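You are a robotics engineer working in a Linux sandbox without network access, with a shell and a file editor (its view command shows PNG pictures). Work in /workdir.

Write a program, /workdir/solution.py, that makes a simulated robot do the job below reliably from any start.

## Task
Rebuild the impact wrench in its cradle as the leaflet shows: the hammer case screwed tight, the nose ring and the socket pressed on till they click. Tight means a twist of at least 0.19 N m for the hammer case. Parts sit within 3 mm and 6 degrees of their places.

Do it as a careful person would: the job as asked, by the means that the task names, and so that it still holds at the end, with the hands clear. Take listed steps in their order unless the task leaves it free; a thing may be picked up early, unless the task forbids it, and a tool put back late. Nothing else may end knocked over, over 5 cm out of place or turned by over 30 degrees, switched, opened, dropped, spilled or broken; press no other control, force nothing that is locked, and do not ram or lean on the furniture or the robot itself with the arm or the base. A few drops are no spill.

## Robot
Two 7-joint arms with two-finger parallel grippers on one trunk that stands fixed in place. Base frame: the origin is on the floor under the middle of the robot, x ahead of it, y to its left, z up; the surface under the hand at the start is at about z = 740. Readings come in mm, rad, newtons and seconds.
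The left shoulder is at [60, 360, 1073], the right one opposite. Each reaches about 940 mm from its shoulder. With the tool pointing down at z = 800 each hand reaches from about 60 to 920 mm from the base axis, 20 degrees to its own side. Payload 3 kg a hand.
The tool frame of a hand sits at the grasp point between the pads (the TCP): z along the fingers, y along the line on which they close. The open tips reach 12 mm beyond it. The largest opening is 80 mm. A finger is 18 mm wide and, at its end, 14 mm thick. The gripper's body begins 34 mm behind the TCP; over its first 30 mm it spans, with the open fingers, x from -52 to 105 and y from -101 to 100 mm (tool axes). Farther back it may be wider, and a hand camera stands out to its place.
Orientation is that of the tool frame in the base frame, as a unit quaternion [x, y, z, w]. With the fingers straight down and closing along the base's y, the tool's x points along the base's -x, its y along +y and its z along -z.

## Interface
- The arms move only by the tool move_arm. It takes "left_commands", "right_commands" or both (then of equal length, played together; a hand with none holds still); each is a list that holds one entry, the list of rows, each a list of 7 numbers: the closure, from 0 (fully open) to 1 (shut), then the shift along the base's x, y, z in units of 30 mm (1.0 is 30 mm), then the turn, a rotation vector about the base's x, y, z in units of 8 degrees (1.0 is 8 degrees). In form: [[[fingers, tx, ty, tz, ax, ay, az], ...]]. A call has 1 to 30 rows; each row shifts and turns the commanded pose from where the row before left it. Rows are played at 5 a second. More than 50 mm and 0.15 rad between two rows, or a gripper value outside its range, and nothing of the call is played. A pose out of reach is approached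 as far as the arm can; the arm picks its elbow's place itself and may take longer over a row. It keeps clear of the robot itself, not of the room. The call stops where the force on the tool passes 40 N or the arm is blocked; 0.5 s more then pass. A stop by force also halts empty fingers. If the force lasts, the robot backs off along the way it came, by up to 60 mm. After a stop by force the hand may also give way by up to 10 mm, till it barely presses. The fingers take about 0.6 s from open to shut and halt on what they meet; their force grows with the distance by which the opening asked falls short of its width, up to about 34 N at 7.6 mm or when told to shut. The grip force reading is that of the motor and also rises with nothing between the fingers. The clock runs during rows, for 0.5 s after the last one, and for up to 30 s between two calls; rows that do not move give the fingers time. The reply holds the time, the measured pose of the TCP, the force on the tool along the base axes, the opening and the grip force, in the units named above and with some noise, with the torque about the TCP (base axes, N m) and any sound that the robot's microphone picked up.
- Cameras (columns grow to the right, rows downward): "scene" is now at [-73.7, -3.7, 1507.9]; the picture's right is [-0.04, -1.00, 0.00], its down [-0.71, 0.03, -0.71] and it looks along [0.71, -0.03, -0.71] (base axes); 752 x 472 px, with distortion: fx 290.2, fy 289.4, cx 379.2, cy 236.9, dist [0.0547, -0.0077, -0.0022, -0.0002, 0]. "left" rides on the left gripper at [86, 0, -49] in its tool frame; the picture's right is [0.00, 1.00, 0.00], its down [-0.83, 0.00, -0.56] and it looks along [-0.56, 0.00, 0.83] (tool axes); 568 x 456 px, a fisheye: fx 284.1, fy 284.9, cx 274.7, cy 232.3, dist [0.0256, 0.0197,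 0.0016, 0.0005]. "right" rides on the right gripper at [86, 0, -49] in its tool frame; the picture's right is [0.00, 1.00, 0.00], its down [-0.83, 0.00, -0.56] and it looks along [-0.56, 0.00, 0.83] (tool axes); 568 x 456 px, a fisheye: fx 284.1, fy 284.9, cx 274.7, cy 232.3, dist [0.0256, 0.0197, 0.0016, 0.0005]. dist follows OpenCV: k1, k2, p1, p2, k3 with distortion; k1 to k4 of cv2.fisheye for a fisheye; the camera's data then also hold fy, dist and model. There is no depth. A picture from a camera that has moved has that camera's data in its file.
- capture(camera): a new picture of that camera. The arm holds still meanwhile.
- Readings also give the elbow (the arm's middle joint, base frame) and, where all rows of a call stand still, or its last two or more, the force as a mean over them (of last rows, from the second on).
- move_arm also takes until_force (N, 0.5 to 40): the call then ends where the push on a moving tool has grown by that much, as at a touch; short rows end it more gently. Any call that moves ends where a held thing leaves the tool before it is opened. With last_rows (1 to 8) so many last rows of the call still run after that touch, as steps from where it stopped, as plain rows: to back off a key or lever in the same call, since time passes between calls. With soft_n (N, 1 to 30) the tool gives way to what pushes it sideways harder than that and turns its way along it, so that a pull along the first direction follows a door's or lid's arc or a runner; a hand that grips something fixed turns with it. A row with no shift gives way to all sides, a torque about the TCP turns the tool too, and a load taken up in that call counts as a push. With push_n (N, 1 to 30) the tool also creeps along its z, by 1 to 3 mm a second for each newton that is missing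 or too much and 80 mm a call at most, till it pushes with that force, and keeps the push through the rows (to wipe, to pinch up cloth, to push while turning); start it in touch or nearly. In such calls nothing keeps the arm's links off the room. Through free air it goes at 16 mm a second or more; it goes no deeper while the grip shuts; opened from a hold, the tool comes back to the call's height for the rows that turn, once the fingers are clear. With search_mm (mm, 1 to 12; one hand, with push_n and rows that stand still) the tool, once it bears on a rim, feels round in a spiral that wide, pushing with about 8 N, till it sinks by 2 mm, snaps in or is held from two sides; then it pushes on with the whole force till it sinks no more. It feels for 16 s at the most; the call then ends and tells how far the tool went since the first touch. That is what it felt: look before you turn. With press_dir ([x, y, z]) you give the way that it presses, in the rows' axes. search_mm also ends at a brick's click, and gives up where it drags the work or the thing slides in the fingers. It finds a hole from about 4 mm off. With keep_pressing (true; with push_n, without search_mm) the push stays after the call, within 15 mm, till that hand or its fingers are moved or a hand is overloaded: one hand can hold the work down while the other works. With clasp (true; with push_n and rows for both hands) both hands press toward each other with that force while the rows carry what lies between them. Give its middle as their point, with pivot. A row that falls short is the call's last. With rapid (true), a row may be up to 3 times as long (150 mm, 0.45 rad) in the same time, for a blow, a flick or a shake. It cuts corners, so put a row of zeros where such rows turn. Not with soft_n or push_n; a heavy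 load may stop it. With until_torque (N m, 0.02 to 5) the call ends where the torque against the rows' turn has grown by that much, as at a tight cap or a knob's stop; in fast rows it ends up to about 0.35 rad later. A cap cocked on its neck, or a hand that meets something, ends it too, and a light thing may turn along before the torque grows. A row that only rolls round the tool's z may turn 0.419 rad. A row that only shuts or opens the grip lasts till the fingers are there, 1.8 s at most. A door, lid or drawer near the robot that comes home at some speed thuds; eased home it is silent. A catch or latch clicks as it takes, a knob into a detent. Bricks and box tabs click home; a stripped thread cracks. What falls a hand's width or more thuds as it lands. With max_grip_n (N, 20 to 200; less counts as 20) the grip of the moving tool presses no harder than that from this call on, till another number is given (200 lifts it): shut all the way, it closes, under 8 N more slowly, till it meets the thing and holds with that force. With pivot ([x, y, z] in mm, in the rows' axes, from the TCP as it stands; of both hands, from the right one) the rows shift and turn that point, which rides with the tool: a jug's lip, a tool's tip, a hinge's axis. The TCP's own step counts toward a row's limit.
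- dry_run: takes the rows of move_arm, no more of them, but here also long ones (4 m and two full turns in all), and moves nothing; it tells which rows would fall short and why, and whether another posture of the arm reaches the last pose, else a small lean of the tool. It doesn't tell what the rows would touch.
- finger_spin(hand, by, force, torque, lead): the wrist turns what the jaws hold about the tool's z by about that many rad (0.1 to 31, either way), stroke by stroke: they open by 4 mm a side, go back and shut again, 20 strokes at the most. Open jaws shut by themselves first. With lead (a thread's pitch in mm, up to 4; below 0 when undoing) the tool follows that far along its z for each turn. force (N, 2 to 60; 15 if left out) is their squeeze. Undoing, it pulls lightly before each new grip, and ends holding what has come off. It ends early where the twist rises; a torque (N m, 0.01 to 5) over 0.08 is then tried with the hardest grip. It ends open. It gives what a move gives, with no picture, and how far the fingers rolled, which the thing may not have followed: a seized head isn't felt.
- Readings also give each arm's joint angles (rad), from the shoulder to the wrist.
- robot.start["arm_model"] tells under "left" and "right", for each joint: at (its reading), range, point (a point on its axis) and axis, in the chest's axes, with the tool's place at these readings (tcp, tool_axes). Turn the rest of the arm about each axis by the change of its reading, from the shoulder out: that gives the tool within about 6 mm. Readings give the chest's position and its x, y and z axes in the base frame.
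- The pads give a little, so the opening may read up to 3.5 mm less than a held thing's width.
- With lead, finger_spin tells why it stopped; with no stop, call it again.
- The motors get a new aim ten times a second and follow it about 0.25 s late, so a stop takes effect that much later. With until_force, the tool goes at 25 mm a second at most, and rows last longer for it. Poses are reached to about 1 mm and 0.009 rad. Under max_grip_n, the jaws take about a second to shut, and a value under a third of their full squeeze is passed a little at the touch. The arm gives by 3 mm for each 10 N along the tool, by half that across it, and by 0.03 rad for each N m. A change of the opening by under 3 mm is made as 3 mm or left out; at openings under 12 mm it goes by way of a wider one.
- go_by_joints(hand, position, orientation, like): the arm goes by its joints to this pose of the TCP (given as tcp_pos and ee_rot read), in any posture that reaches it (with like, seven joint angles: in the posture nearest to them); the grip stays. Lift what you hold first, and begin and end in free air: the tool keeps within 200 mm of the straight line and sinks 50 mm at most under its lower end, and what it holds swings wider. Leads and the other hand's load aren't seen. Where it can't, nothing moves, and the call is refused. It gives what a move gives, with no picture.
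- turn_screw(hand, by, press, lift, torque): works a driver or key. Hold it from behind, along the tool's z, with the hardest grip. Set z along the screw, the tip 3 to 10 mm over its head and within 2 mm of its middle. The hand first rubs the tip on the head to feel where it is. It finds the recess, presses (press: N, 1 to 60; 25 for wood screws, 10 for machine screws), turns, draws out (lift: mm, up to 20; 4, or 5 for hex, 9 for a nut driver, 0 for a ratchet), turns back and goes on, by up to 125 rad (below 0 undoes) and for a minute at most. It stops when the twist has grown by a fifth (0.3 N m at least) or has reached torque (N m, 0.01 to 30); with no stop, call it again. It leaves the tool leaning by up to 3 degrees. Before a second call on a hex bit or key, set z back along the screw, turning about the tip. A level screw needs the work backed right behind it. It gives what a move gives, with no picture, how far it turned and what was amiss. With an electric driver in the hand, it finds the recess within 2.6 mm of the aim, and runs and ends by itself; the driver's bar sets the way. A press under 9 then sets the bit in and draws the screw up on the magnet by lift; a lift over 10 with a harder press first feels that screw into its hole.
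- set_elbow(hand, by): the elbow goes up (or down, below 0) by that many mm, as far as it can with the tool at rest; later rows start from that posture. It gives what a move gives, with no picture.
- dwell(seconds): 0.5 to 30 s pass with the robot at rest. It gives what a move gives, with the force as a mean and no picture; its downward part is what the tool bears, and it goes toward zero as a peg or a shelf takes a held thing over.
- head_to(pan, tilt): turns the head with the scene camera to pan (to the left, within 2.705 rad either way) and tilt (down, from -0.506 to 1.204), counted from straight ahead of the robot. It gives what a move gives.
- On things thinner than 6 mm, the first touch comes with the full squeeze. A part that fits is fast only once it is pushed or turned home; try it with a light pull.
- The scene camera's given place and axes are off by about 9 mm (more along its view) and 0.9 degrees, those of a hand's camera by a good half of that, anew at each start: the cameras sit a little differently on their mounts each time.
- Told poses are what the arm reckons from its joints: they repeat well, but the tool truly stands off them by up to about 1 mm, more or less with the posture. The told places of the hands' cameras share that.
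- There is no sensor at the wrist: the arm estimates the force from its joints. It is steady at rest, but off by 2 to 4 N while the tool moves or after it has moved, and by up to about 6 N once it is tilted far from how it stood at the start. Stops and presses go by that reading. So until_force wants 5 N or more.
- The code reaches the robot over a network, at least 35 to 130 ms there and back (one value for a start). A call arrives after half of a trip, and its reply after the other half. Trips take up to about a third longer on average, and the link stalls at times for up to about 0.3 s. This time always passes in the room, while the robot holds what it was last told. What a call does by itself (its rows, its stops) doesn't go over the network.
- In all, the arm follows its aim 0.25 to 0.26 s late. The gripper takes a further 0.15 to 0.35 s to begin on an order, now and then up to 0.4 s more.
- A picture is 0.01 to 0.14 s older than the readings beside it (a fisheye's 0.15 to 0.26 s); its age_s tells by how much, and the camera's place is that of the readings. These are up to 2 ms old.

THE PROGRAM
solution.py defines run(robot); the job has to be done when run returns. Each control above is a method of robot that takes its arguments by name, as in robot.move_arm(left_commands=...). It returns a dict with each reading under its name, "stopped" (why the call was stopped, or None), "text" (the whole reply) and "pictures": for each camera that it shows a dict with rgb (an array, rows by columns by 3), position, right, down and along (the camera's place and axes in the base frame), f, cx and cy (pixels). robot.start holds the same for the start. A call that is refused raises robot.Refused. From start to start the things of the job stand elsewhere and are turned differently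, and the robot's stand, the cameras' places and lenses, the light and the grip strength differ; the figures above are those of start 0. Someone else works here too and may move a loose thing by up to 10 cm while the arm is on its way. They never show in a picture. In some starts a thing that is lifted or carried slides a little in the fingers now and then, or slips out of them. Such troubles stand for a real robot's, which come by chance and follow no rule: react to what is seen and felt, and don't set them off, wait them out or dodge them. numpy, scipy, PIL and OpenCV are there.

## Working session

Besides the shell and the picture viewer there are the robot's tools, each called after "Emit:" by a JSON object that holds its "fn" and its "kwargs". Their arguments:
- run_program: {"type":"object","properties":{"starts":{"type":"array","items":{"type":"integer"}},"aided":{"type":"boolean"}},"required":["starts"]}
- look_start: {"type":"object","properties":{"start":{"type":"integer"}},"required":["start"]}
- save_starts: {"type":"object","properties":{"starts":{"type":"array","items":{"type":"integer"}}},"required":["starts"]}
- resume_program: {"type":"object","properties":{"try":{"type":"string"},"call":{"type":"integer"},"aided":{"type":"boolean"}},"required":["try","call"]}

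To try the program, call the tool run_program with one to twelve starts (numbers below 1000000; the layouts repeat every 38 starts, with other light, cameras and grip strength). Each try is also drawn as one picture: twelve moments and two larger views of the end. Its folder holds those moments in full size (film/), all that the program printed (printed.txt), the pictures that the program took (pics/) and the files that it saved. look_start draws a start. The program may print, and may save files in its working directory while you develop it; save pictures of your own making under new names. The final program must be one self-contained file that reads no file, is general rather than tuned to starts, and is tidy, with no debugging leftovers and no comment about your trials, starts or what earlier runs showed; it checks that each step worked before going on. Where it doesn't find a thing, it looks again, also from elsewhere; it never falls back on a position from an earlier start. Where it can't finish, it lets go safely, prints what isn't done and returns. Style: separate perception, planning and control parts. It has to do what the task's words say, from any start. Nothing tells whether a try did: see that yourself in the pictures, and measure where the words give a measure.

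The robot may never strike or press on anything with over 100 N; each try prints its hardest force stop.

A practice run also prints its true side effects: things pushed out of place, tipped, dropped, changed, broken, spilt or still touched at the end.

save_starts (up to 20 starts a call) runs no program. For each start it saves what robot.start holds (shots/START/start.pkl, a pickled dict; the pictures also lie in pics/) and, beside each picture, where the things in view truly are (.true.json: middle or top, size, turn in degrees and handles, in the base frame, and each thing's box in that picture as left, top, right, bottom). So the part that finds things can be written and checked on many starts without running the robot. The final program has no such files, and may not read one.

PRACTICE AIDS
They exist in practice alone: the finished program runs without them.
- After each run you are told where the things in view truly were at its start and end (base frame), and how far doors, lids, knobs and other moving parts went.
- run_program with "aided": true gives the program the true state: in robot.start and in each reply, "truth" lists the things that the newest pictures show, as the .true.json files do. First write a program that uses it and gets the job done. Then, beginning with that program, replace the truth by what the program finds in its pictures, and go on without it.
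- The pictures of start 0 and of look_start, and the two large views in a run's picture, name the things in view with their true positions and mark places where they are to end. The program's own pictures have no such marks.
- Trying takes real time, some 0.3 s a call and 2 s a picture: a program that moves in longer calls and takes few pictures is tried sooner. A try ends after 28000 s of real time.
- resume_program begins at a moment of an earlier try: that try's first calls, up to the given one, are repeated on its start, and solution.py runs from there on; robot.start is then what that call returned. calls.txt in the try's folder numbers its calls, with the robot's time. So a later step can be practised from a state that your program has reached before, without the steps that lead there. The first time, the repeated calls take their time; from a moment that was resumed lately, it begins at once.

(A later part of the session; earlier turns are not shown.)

Emit:
{"fn": "run_program", "kwargs": {"starts": [179,180,181,182,183,184,185,186,187,188]}}

```text
start 179: the program ran to its end; ended at 1048 s after 423 calls; force stops 1, the hardest at 40 N; side effects: none; picture: runs/066_start179/film.png
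truly, at the start (base frame, mm): copper wound stator middle [584.0, 288.0, 765.0], turned 93.0 degrees; magnet rotor middle [528.0, 395.0, 752.0], turned 88.0 degrees; bearing plate middle [627.0, 206.0, 755.0], turned -9.0 degrees; planet carrier middle [763.0, 240.0, 758.0], turned -178.0 degrees; brass planet gear middle [766.0, 375.0, 758.0], turned -87.0 degrees; brass planet gear middle [778.0, 335.0, 758.0], turned -87.0 degrees; brass planet gear middle [770.0, 297.0, 758.0], turned -87.0 degrees; ring gear middle [838.0, 261.0, 752.0], turned -91.0 degrees; cam shaft middle [831.0, 380.0, 770.0], turned 167.0 degrees; brass spring seat middle [681.0, -132.0, 761.0], turned -100.0 degrees; blue spring middle [616.0, -98.0, 755.0], turned 105.0 degrees; impact hammer middle [598.0, -291.0, 760.0], turned -74.0 degrees; winged anvil middle [590.0, -147.0, 749.0], turned -79.0 degrees; white thrust washer middle [736.0, -205.0, 758.0], turned -100.0 degrees; hammer case middle [822.0, -141.0, 778.0], turned 79.0 degrees; rubber nose ring middle [806.0, -255.0, 754.0], turned -128.0 degrees
truly, at the end (base frame, mm): hammer case middle [666.0, 50.0, 852.0], turned -122.0 degrees; rubber nose ring middle [666.0, 50.0, 894.0], turned -128.0 degrees; black nut socket middle [665.0, 49.0, 920.0], turned 175.0 degrees; motor parts board middle [694.0, 301.0, 751.0], turned -87.0 degrees; hammer parts board middle [738.0, -209.0, 751.0], turned -100.0 degrees; stripped wrench body middle [734.0, 50.0, 805.0], turned -90.0 degrees; service cradle middle [740.0, 50.0, 767.0], turned -90.0 degrees; wrench leaflet middle [1035.0, 43.0, 873.0], turned -98.0 degrees
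Trying again: the spring has moved.
The wrench is rebuilt.

start 180: the program ran to its end; ended at 898 s after 364 calls; force stops 0; side effects: none; picture: runs/066_start180/film.png
truly, at the start (base frame, mm): copper wound stator middle [734.0, 246.0, 765.0], turned -62.0 degrees; magnet rotor middle [556.0, 351.0, 772.0], turned 90.0 degrees; bearing plate middle [601.0, 215.0, 755.0], turned 27.0 degrees; planet carrier middle [705.0, 347.0, 762.0], turned -22.0 degrees; brass planet gear middle [775.0, 385.0, 758.0], turned -90.0 degrees; brass planet gear middle [785.0, 345.0, 758.0], turned -90.0 degrees; brass planet gear middle [775.0, 307.0, 758.0], turned -90.0 degrees; ring gear middle [842.0, 297.0, 752.0], turned 60.0 degrees; cam shaft middle [623.0, 260.0, 774.0], turned -150.0 degrees; brass spring seat middle [630.0, -150.0, 761.0], turned -90.0 degrees; blue spring middle [687.0, -99.0, 755.0], turned 66.0 degrees; impact hammer middle [576.0, -330.0, 760.0], turned -34.0 degrees; winged anvil middle [697.0, -150.0, 770.0], turned -90.0 degrees; white thrust washer middle [697.0, -212.0, 758.0], turned -90.0 degrees; hammer case middle [806.0, -128.0, 778.0], turned 118.0 degrees; rubber nose ring middle [807.0, -248.0, 754.0], turned 14.0 degrees
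truly, at the end (base frame, mm): hammer case middle [666.0, 50.0, 852.0], turned -93.0 degrees; rubber nose ring middle [666.0, 50.0, 894.0], turned -2.0 degrees; black nut socket middle [666.0, 49.0, 920.0], turned -96.0 degrees; hammer parts board middle [700.0, -215.0, 751.0], turned -90.0 degrees; motor parts board middle [700.0, 315.0, 751.0], turned -90.0 degrees; stripped wrench body middle [734.0, 50.0, 805.0], turned -90.0 degrees; service cradle middle [740.0, 50.0, 767.0], turned -90.0 degrees; wrench leaflet middle [1031.0, -4.0, 873.0], turned -104.0 degrees
The wrench is rebuilt.

start 181: the program ran to its end; ended at 944 s after 371 calls; force stops 1, the hardest at 40 N; side effects: none; picture: runs/066_start181/film.png
truly, at the start (base frame, mm): copper wound stator middle [595.0, 314.0, 765.0], turned 93.0 degrees; magnet rotor middle [558.0, 150.0, 772.0], turned -13.0 degrees; bearing plate middle [676.0, 229.0, 755.0], turned -12.0 degrees; planet carrier middle [561.0, 224.0, 756.0], turned 29.0 degrees; brass planet gear middle [772.0, 329.0, 758.0], turned -92.0 degrees; brass planet gear middle [781.0, 289.0, 758.0], turned -92.0 degrees; brass planet gear middle [769.0, 251.0, 758.0], turned -92.0 degrees; ring gear middle [772.0, 194.0, 756.0], turned -92.0 degrees; cam shaft middle [645.0, 388.0, 765.0], turned 20.0 degrees; brass spring seat middle [630.0, -200.0, 761.0], turned -90.0 degrees; blue spring middle [799.0, -145.0, 755.0], turned -161.0 degrees; impact hammer middle [618.0, -319.0, 764.0], turned 56.0 degrees; winged anvil middle [546.0, -191.0, 749.0], turned 82.0 degrees; white thrust washer middle [697.0, -262.0, 758.0], turned -90.0 degrees; hammer case middle [775.0, -215.0, 796.0], turned -90.0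 degrees; rubber nose ring middle [775.0, -310.0, 754.0], turned -90.0 degrees
truly, at the end (base frame, mm): hammer case middle [666.0, 0.0, 852.0], turned -87.0 degrees; rubber nose ring middle [666.0, 0.0, 894.0], turned -91.0 degrees; black nut socket middle [665.0, 0.0, 920.0], turned -95.0 degrees; motor parts board middle [695.0, 263.0, 751.0], turned -92.0 degrees; hammer parts board middle [700.0, -265.0, 751.0], turned -90.0 degrees; stripped wrench body middle [734.0, 1.0, 805.0], turned -90.0 degrees; service cradle middle [740.0, 0.0, 767.0], turned -90.0 degrees; wrench leaflet middle [1029.0, -39.0, 873.0], turned -76.0 degrees
The wrench is rebuilt.

start 182: the program ran to its end; ended at 1069 s after 409 calls; force stops 0; side effects: none; picture: runs/066_start182/film.png
truly, at the start (base frame, mm): copper wound stator middle [560.0, 231.0, 761.0], turned -41.0 degrees; magnet rotor middle [749.0, 234.0, 762.0], turned 14.0 degrees; bearing plate middle [601.0, 113.0, 755.0], turned 64.0 degrees; planet carrier middle [592.0, 338.0, 754.0], turned 75.0 degrees; brass planet gear middle [775.0, 285.0, 758.0], turned -90.0 degrees; brass planet gear middle [785.0, 245.0, 758.0], turned -90.0 degrees; brass planet gear middle [776.0, 207.0, 758.0], turned -90.0 degrees; ring gear middle [787.0, 114.0, 756.0], turned 71.0 degrees; cam shaft middle [660.0, 142.0, 774.0], turned -151.0 degrees; brass spring seat middle [630.0, -250.0, 761.0], turned -90.0 degrees; blue spring middle [744.0, -192.0, 751.0], turned -28.0 degrees; impact hammer middle [660.0, -496.0, 755.0], turned -118.0 degrees; winged anvil middle [841.0, -421.0, 761.0], turned 2.0 degrees; white thrust washer middle [697.0, -312.0, 758.0], turned -90.0 degrees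; hammer case middle [877.0, -174.0, 769.0], turned -113.0 degrees; rubber nose ring middle [775.0, -360.0, 754.0], turned -90.0 degrees
truly, at the end (base frame, mm): hammer case middle [666.0, -50.0, 852.0], turned 12.0 degrees; rubber nose ring middle [666.0, -50.0, 894.0], turned -76.0 degrees; black nut socket middle [666.0, -50.0, 920.0], turned -178.0 degrees; hammer parts board middle [700.0, -315.0, 751.0], turned -90.0 degrees; motor parts board middle [699.0, 216.0, 751.0], turned -90.0 degrees; stripped wrench body middle [734.0, -50.0, 805.0], turned -90.0 degrees; service cradle middle [740.0, -50.0, 767.0], turned -90.0 degrees; wrench leaflet middle [1030.0, -120.0, 873.0], turned -93.0 degrees
The wrench is rebuilt.

start 183: the program ran to its end; ended at 925 s after 365 calls; force stops 1, the hardest at 40 N; side effects: none; picture: runs/066_start183/film.png
truly, at the start (base frame, mm): copper wound stator middle [675.0, 149.0, 762.0], turned 100.0 degrees; magnet rotor middle [669.0, 224.0, 781.0], turned 105.0 degrees; bearing plate middle [564.0, 278.0, 746.0], turned 49.0 degrees; planet carrier middle [683.0, 296.0, 758.0], turned 109.0 degrees; brass planet gear middle [809.0, 330.0, 758.0], turned -92.0 degrees; brass planet gear middle [818.0, 289.0, 758.0], turned -92.0 degrees; brass planet gear middle [806.0, 252.0, 758.0], turned -92.0 degrees; ring gear middle [843.0, 381.0, 752.0], turned -71.0 degrees; cam shaft middle [585.0, 152.0, 765.0], turned -108.0 degrees; brass spring seat middle [636.0, -188.0, 761.0], turned -93.0 degrees; blue spring middle [832.0, -381.0, 751.0], turned 73.0 degrees; impact hammer middle [593.0, -344.0, 764.0], turned 116.0 degrees; winged anvil middle [703.0, -191.0, 770.0], turned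 -93.0 degrees; white thrust washer middle [700.0, -253.0, 758.0], turned -93.0 degrees; hammer case middle [779.0, -168.0, 778.0], turned -102.0 degrees; rubber nose ring middle [785.0, -296.0, 754.0], turned 128.0 degrees
truly, at the end (base frame, mm): hammer case middle [666.0, 0.0, 852.0], turned -85.0 degrees; rubber nose ring middle [666.0, 0.0, 894.0], turned 128.0 degrees; black nut socket middle [666.0, 0.0, 920.0], turned -95.0 degrees; hammer parts board middle [703.0, -256.0, 751.0], turned -93.0 degrees; motor parts board middle [731.0, 263.0, 751.0], turned -92.0 degrees; stripped wrench body middle [734.0, 1.0, 805.0], turned -90.0 degrees; service cradle middle [740.0, 0.0, 767.0], turned -90.0 degrees; wrench leaflet middle [1021.0, -8.0, 873.0], turned -90.0 degrees
The wrench is rebuilt.

start 184: the program ran to its end; ended at 1040 s after 409 calls; force stops 0; side effects: none; picture: runs/066_start184/film.png
truly, at the start (base frame, mm): copper wound stator middle [604.0, 288.0, 765.0], turned 175.0 degrees; magnet rotor middle [540.0, 235.0, 752.0], turned -91.0 degrees; bearing plate middle [645.0, 213.0, 755.0], turned 87.0 degrees; planet carrier middle [832.0, 309.0, 756.0], turned 178.0 degrees; brass planet gear middle [775.0, 335.0, 758.0], turned -90.0 degrees; brass planet gear middle [785.0, 295.0, 758.0], turned -90.0 degrees; brass planet gear middle [775.0, 257.0, 758.0], turned -90.0 degrees; ring gear middle [677.0, 391.0, 751.0], turned 2.0 degrees; cam shaft middle [579.0, 147.0, 771.0], turned 5.0 degrees; brass spring seat middle [630.0, -200.0, 761.0], turned -90.0 degrees; blue spring middle [651.0, -141.0, 751.0], turned 125.0 degrees; impact hammer middle [563.0, -320.0, 761.0], turned 109.0 degrees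; winged anvil middle [762.0, -219.0, 770.0], turned -84.0 degrees; white thrust washer middle [697.0, -262.0, 758.0], turned -90.0 degrees; hammer case middle [839.0, -205.0, 776.0], turned 8.0 degrees; rubber nose ring middle [793.0, -310.0, 754.0], turned -62.0 degrees
truly, at the end (base frame, mm): hammer case middle [666.0, 0.0, 852.0], turned 103.0 degrees; rubber nose ring middle [666.0, 0.0, 894.0], turned -47.0 degrees; black nut socket middle [666.0, 0.0, 920.0], turned -92.0 degrees; hammer parts board middle [700.0, -265.0, 751.0], turned -90.0 degrees; motor parts board middle [699.0, 265.0, 751.0], turned -90.0 degrees; stripped wrench body middle [734.0, 0.0, 805.0], turned -90.0 degrees; service cradle middle [740.0, 0.0, 767.0], turned -90.0 degrees; wrench leaflet middle [1025.0, -46.0, 873.0], turned -86.0 degrees
The wrench is rebuilt.

start 185: the program ran to its end; ended at 1071 s after 417 calls; force stops 0; side effects: none; picture: runs/066_start185/film.png
truly, at the start (base frame, mm): copper wound stator middle [631.0, 354.0, 765.0], turned -156.0 degrees; magnet rotor middle [870.0, 264.0, 752.0], turned 87.0 degrees; bearing plate middle [709.0, 143.0, 751.0], turned 87.0 degrees; planet carrier middle [605.0, 168.0, 758.0], turned 50.0 degrees; brass planet gear middle [775.0, 335.0, 758.0], turned -90.0 degrees; brass planet gear middle [785.0, 295.0, 758.0], turned -90.0 degrees; brass planet gear middle [775.0, 257.0, 758.0], turned -90.0 degrees; ring gear middle [821.0, 182.0, 756.0], turned -8.0 degrees; cam shaft middle [720.0, 297.0, 774.0], turned -123.0 degrees; brass spring seat middle [630.0, -200.0, 761.0], turned -90.0 degrees; blue spring middle [592.0, -253.0, 760.0], turned 165.0 degrees; impact hammer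 middle [599.0, -346.0, 764.0], turned -29.0 degrees; winged anvil middle [789.0, -199.0, 770.0], turned -89.0 degrees; white thrust washer middle [697.0, -262.0, 758.0], turned -90.0 degrees; hammer case middle [705.0, -105.0, 769.0], turned 90.0 degrees; rubber nose ring middle [775.0, -290.0, 754.0], turned 32.0 degrees
truly, at the end (base frame, mm): hammer case middle [666.0, 0.0, 852.0], turned -49.0 degrees; rubber nose ring middle [666.0, 0.0, 894.0], turned 48.0 degrees; black nut socket middle [666.0, 0.0, 920.0], turned 175.0 degrees; motor parts board middle [699.0, 265.0, 751.0], turned -90.0 degrees; hammer parts board middle [700.0, -265.0, 751.0], turned -90.0 degrees; stripped wrench body middle [734.0, 1.0, 805.0], turned -90.0 degrees; service cradle middle [740.0, 0.0, 767.0], turned -90.0 degrees; wrench leaflet middle [1037.0, -93.0, 873.0], turned -76.0 degrees
The wrench is rebuilt.

start 186: the program ran to its end; ended at 1112 s after 446 calls; force stops 0; side effects: none; picture: runs/066_start186/film.png
truly, at the start (base frame, mm): copper wound stator middle [775.0, 140.0, 765.0], turned -89.0 degrees; magnet rotor middle [617.0, 130.0, 762.0], turned 173.0 degrees; bearing plate middle [840.0, 336.0, 746.0], turned 128.0 degrees; planet carrier middle [695.0, 262.0, 766.0], turned -85.0 degrees; brass planet gear middle [764.0, 277.0, 758.0], turned -85.0 degrees; brass planet gear middle [778.0, 238.0, 758.0], turned -85.0 degrees; brass planet gear middle [771.0, 200.0, 758.0], turned -85.0 degrees; ring gear middle [832.0, 223.0, 752.0], turned 77.0 degrees; cam shaft middle [651.0, 325.0, 769.0], turned 50.0 degrees; brass spring seat middle [636.0, -252.0, 761.0], turned -87.0 degrees; blue spring middle [593.0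, -333.0, 760.0], turned 55.0 degrees; impact hammer middle [584.0, -433.0, 760.0], turned -32.0 degrees; winged anvil middle [688.0, -173.0, 749.0], turned 19.0 degrees; white thrust washer middle [706.0, -310.0, 758.0], turned -87.0 degrees; hammer case middle [792.0, -227.0, 778.0], turned -113.0 degrees; rubber nose ring middle [787.0, -354.0, 754.0], turned -87.0 degrees
truly, at the end (base frame, mm): hammer case middle [666.0, -50.0, 852.0], turned -174.0 degrees; rubber nose ring middle [666.0, -50.0, 894.0], turned -71.0 degrees; black nut socket middle [666.0, -50.0, 920.0], turned -94.0 degrees; motor parts board middle [695.0, 202.0, 751.0], turned -85.0 degrees; hammer parts board middle [710.0, -312.0, 751.0], turned -87.0 degrees; stripped wrench body middle [734.0, -50.0, 805.0], turned -90.0 degrees; service cradle middle [740.0, -50.0, 767.0], turned -90.0 degrees; wrench leaflet middle [1024.0, -20.0, 873.0], turned -99.0 degrees
Trying again: the fingers do not hold the spring.
Trying again: the hammer case has moved.
The wrench is rebuilt.

start 187: the program ran to its end; ended at 987 s after 386 calls; force stops 0; side effects: none; picture: runs/066_start187/film.png
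truly, at the start (base frame, mm): copper wound stator middle [795.0, 153.0, 762.0], turned -114.0 degrees; magnet rotor middle [768.0, 354.0, 761.0], turned -69.0 degrees; bearing plate middle [664.0, 308.0, 755.0], turned -133.0 degrees; planet carrier middle [704.0, 388.0, 754.0], turned -79.0 degrees; brass planet gear middle [786.0, 337.0, 758.0], turned -88.0 degrees; brass planet gear middle [796.0, 298.0, 758.0], turned -88.0 degrees; brass planet gear middle [788.0, 259.0, 758.0], turned -88.0 degrees; ring gear middle [776.0, 387.0, 752.0], turned 5.0 degrees; cam shaft middle [694.0, 240.0, 774.0], turned 86.0 degrees; brass spring seat middle [630.0, -200.0, 761.0], turned -90.0 degrees; blue spring middle [561.0, -281.0, 755.0], turned -139.0 degrees; impact hammer middle [608.0, -433.0, 755.0], turned -88.0 degrees; winged anvil middle [556.0, -142.0, 761.0], turned 105.0 degrees; white thrust washer middle [697.0, -262.0, 758.0], turned -90.0 degrees; hammer case middle [795.0, -193.0, 778.0], turned 124.0 degrees; rubber nose ring middle [761.0, -292.0, 754.0], turned 7.0 degrees
truly, at the end (base frame, mm): hammer case middle [665.0, 0.0, 852.0], turned -124.0 degrees; rubber nose ring middle [665.0, 0.0, 894.0], turned 17.0 degrees; black nut socket middle [665.0, 0.0, 920.0], turned -99.0 degrees; hammer parts board middle [700.0, -265.0, 751.0], turned -90.0 degrees; motor parts board middle [713.0, 264.0, 751.0], turned -88.0 degrees; stripped wrench body middle [734.0, 1.0, 805.0], turned -90.0 degrees; service cradle middle [740.0, 0.0, 767.0], turned -90.0 degrees; wrench leaflet middle [1029.0, 32.0, 873.0], turned -92.0 degrees
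The wrench is rebuilt.

start 188: the program ran to its end; ended at 1297 s after 510 calls; force stops 0; side effects: none; picture: runs/066_start188/film.png
truly, at the start (base frame, mm): copper wound stator middle [836.0, 257.0, 761.0], turned 20.0 degrees; magnet rotor middle [863.0, 139.0, 753.0], turned 86.0 degrees; bearing plate middle [721.0, 248.0, 755.0], turned 125.0 degrees; planet carrier middle [587.0, 50.0, 755.0], turned 30.0 degrees; brass planet gear middle [776.0, 220.0, 758.0], turned -95.0 degrees; brass planet gear middle [783.0, 179.0, 758.0], turned -95.0 degrees; brass planet gear middle [769.0, 142.0, 758.0], turned -95.0 degrees; ring gear middle [576.0, 206.0, 756.0], turned 176.0 degrees; cam shaft middle [716.0, 122.0, 778.0], turned 101.0 degrees; brass spring seat middle [630.0, -300.0, 761.0], turned -90.0 degrees; blue spring middle [684.0, -307.0, 760.0], turned 148.0 degrees; impact hammer middle [604.0, -440.0, 764.0], turned 157.0 degrees; winged anvil middle [596.0, -241.0, 761.0], turned -100.0 degrees; white thrust washer middle [697.0, -362.0, 758.0], turned -90.0 degrees; hammer case middle [830.0, -214.0, 769.0], turned 65.0 degrees; rubber nose ring middle [775.0, -410.0, 754.0], turned -90.0 degrees
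truly, at the end (base frame, mm): hammer case middle [666.0, -100.0, 852.0], turned 17.0 degrees; rubber nose ring middle [666.0, -100.0, 894.0], turned -64.0 degrees; black nut socket middle [666.0, -99.0, 920.0], turned -91.0 degrees; motor parts board middle [695.0, 155.0, 751.0], turned -95.0 degrees; hammer parts board middle [700.0, -365.0, 751.0], turned -90.0 degrees; stripped wrench body middle [734.0, -99.0, 805.0], turned -90.0 degrees; service cradle middle [740.0, -100.0, 767.0], turned -90.0 degrees; wrench leaflet middle [1031.0, -209.0, 873.0], turned -78.0 degrees
Trying again: the nose ring does not sit right.
Trying again: the left hand did not get to where it was sent.
Trying again: the left hand did not get to where it was sent.
The wrench is rebuilt.
```

```bash
cd /workdir && python3 - <<'E'
import cv2,numpy as np,glob,json
T=[]
for s in range(179,189):
    im=cv2.imread(f'runs/066_start{s}/film.png')[600:1000,640:1280]
    t=cv2.resize(im[120:400,150:430],(250,250)); t=(255*(t/255.)**.7).astype(np.uint8)
    cv2.putText(t,str(s),(4,16),0,.6,(255,255,255),2); T.append(t)
cv2.imwrite('pics/ends.png',np.vstack([np.hstack(T[:5]),np.hstack(T[5:])]))
E
grep -n finger_spin runs/066_start188/calls.txt; sed -n '335,510p' runs/066_start188/calls.txt | awk '{printf "%s:%s:%s ", $1,$2,substr($4,1,3)}'; echo; ls runs/066_start188/pics | grep png | tail -75 | tr '\n' ' '; md5sum solution.py
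```

```text
347:347 881.0 s finger_spin
348:348 893.3 s finger_spin
335:771.3:mov 336:777.5:mov 337:777.6:cap 338:777.7:cap 339:780.7:mov 340:787.2:mov 341:791.9:mov 342:793.5:mov 343:795.9:mov 344:803.0:mov 345:804.7:mov 346:807.3:mov 347:881.0:fin 348:893.3:fin 349:894.9:mov 350:897.5:mov 351:897.5:cap 352:897.6:cap 353:904.4:mov 354:904.5:cap 355:909.8:mov 356:909.8:cap 357:916.0:mov 358:916.0:cap 359:919.6:mov 360:921.9:mov 361:926.9:mov 362:927.0:cap 363:927.0:cap 364:929.7:mov 365:932.4:mov 366:934.0:mov 367:936.3:mov 368:939.4:mov 369:943.8:mov 370:946.2:mov 371:948.2:mov 372:952.5:mov 373:954.8:mov 374:956.9:mov 375:961.0:mov 376:963.4:mov 377:963.5:cap 378:963.5:cap 379:967.2:mov 380:967.3:cap 381:972.5:mov 382:972.6:cap 383:979.3:mov 384:984.3:mov 385:984.4:cap 386:989.4:mov 387:989.5:cap 388:995.8:mov 389:995.9:cap 390:999.5:mov 391:1001.0:mov 392:1002.6:mov 393:1008.5:mov 394:1011.9:mov 395:1013.4:mov 396:1015.8:mov 397:1017.9:mov 398:1020.2:go_ 399:1022.5:go_ 400:1024.1:mov 401:1024.1:cap 402:1029.2:mov 403:1029.3:cap 404:1036.2:mov 405:1036.3:cap 406:1040.7:mov 407:1040.8:cap 408:1045.3:mov 409:1045.4:cap 410:1049.0:mov 411:1050.5:mov 412:1056.8:mov 413:1056.8:cap 414:1056.9:cap 415:1059.2:mov 416:1065.3:mov 417:1069.2:mov 418:1070.8:mov 419:1073.2:mov 420:1080.1:mov 421:1080.2:cap 422:1085.3:mov 423:1085.3:cap 424:1091.8:mov 425:1091.9:cap 426:1098.6:mov 427:1100.9:mov 428:1101.0:cap 429:1108.2:mov 430:1108.3:cap 431:1112.7:mov 432:1112.8:cap 433:1117.2:mov 434:1117.3:cap 435:1120.9:mov 436:1121.0:cap 437:1124.8:mov 438:1124.9:cap 439:1128.5:mov 440:1128.6:cap 441:1132.6:mov 442:1132.7:cap 443:1134.0:mov 444:1135.7:go_ 445:1137.3:mov 446:1137.3:cap 447:1140.8:mov 448:1140.9:cap 449:1144.3:mov 450:1144.4:cap 451:1148.4:mov 452:1148.5:cap 453:1152.2:mov 454:1152.2:cap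 455:1160.4:mov 456:1160.5:cap 457:1165.0:mov 458:1165.0:cap 459:1170.4:mov 460:1170.5:cap 461:1174.0:mov 462:1175.8:mov 463:1180.3:mov 464:1180.3:cap 465:1180.4:cap 466:1183.1:mov 467:1186.5:mov 468:1188.2:mov 469:1190.6:mov 470:1194.3:mov 471:1199.7:mov 472:1202.2:mov 473:1202.3:cap 474:1202.3:cap 475:1209.1:mov 476:1209.2:cap 477:1214.2:mov 478:1214.3:cap 479:1218.0:mov 480:1222.5:mov 481:1222.5:cap 482:1227.8:mov 483:1227.9:cap 484:1235.5:mov 485:1235.5:cap 486:1239.1:mov 487:1240.9:mov 488:1247.7:mov 489:1248.8:mov 490:1251.4:mov 491:1251.4:cap 492:1251.5:cap 493:1251.6:cap 494:1252.6:mov 495:1255.4:mov 496:1262.5:mov 497:1262.6:cap 498:1262.7:cap 499:1265.5:mov 500:1266.9:mov 501:1269.0:mov 502:1274.8:mov 503:1277.4:mov 504:1279.9:mov 505:1283.4:mov 506:1289.0:mov 507:1291.5:mov 508:1291.6:cap 509:1291.7:cap 510:1296.6:mov 
330_right.png 331_left.png 336_right.png 337_left.png 339_right.png 342_right.png 344_right.png 348_right.png 349_left.png 354_right.png 355_left.png 357_right.png 360_right.png 364_right.png 372_right.png 375_right.png 377_right.png 381_right.png 382_left.png 397_right.png 398_left.png 400_right.png 402_right.png 404_right.png 408_right.png 409_left.png 424_right.png 425_left.png 427_right.png 429_right.png 433_left.png 435_left.png 437_left.png 449_left.png 451_left.png 454_left.png 456_left.png 458_left.png 462_left.png 463_right.png 470_left.png 472_left.png 475_left.png 478_left.png 480_left.png 482_left.png 484_left.png 486_left.png 488_left.png 490_left.png 492_left.png 496_left.png 498_left.png 500_left.png 502_left.png 505_left.png 507_left.png 509_left.png 511_left.png 515_left.png 516_right.png 524_left.png 525_right.png 527_left.png 530_left.png 533_right.png 535_right.png 537_right.png 543_right.png 544_left.png 545_left.png 549_right.png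 550_left.png 561_right.png 562_left.png 12b387205c4628fd19c54b7323c3208f  solution.py
```

View /workdir/pics/ends.png

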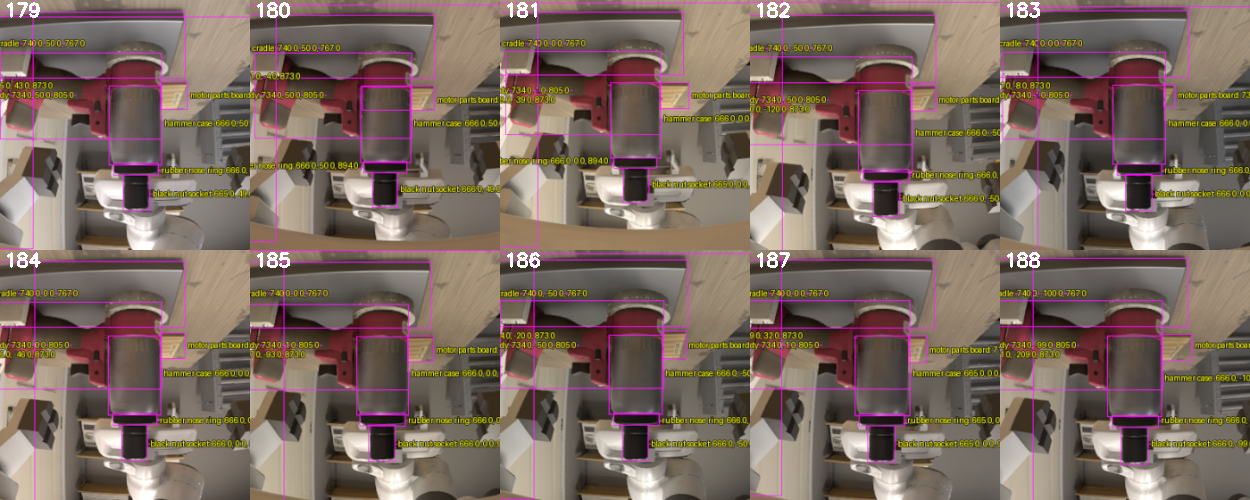

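```bash
cd /workdir && cat runs/06[026]_start*/printed.txt | sed 's/hold the .*/hold .../; s/the .* has moved/... has moved/' | sort | uniq -c | sort -rn; echo; grep -l "do not hold" runs/06[026]_start*/printed.txt | wc -l; cmp solution.py runs/066_start188/solution.py && cmp solution.py runs/060_start159/solution.py && echo "final file is the tested one"; grep -cE "pickle|open\(|CFG|truth" solution.py
```

```text
     29 The wrench is rebuilt.
     23 Trying again: the hammer case cannot be taken as it lies.
     15 Trying again: the fingers do not hold ...
      6 Trying again: ... has moved.
      3 Trying again: the right hand did not get to where it was sent.
      2 Trying again: the planet gear cannot be taken as it lies.
      2 Trying again: the left hand did not get to where it was sent.
      1 Trying again: the nose ring is not seen in the fingers.
      1 Trying again: the nose ring does not sit right.
      1 Stopping: the hammer case could not be built in. Not built in: hammer case, nose ring, socket.

10
final file is the tested one
0
```

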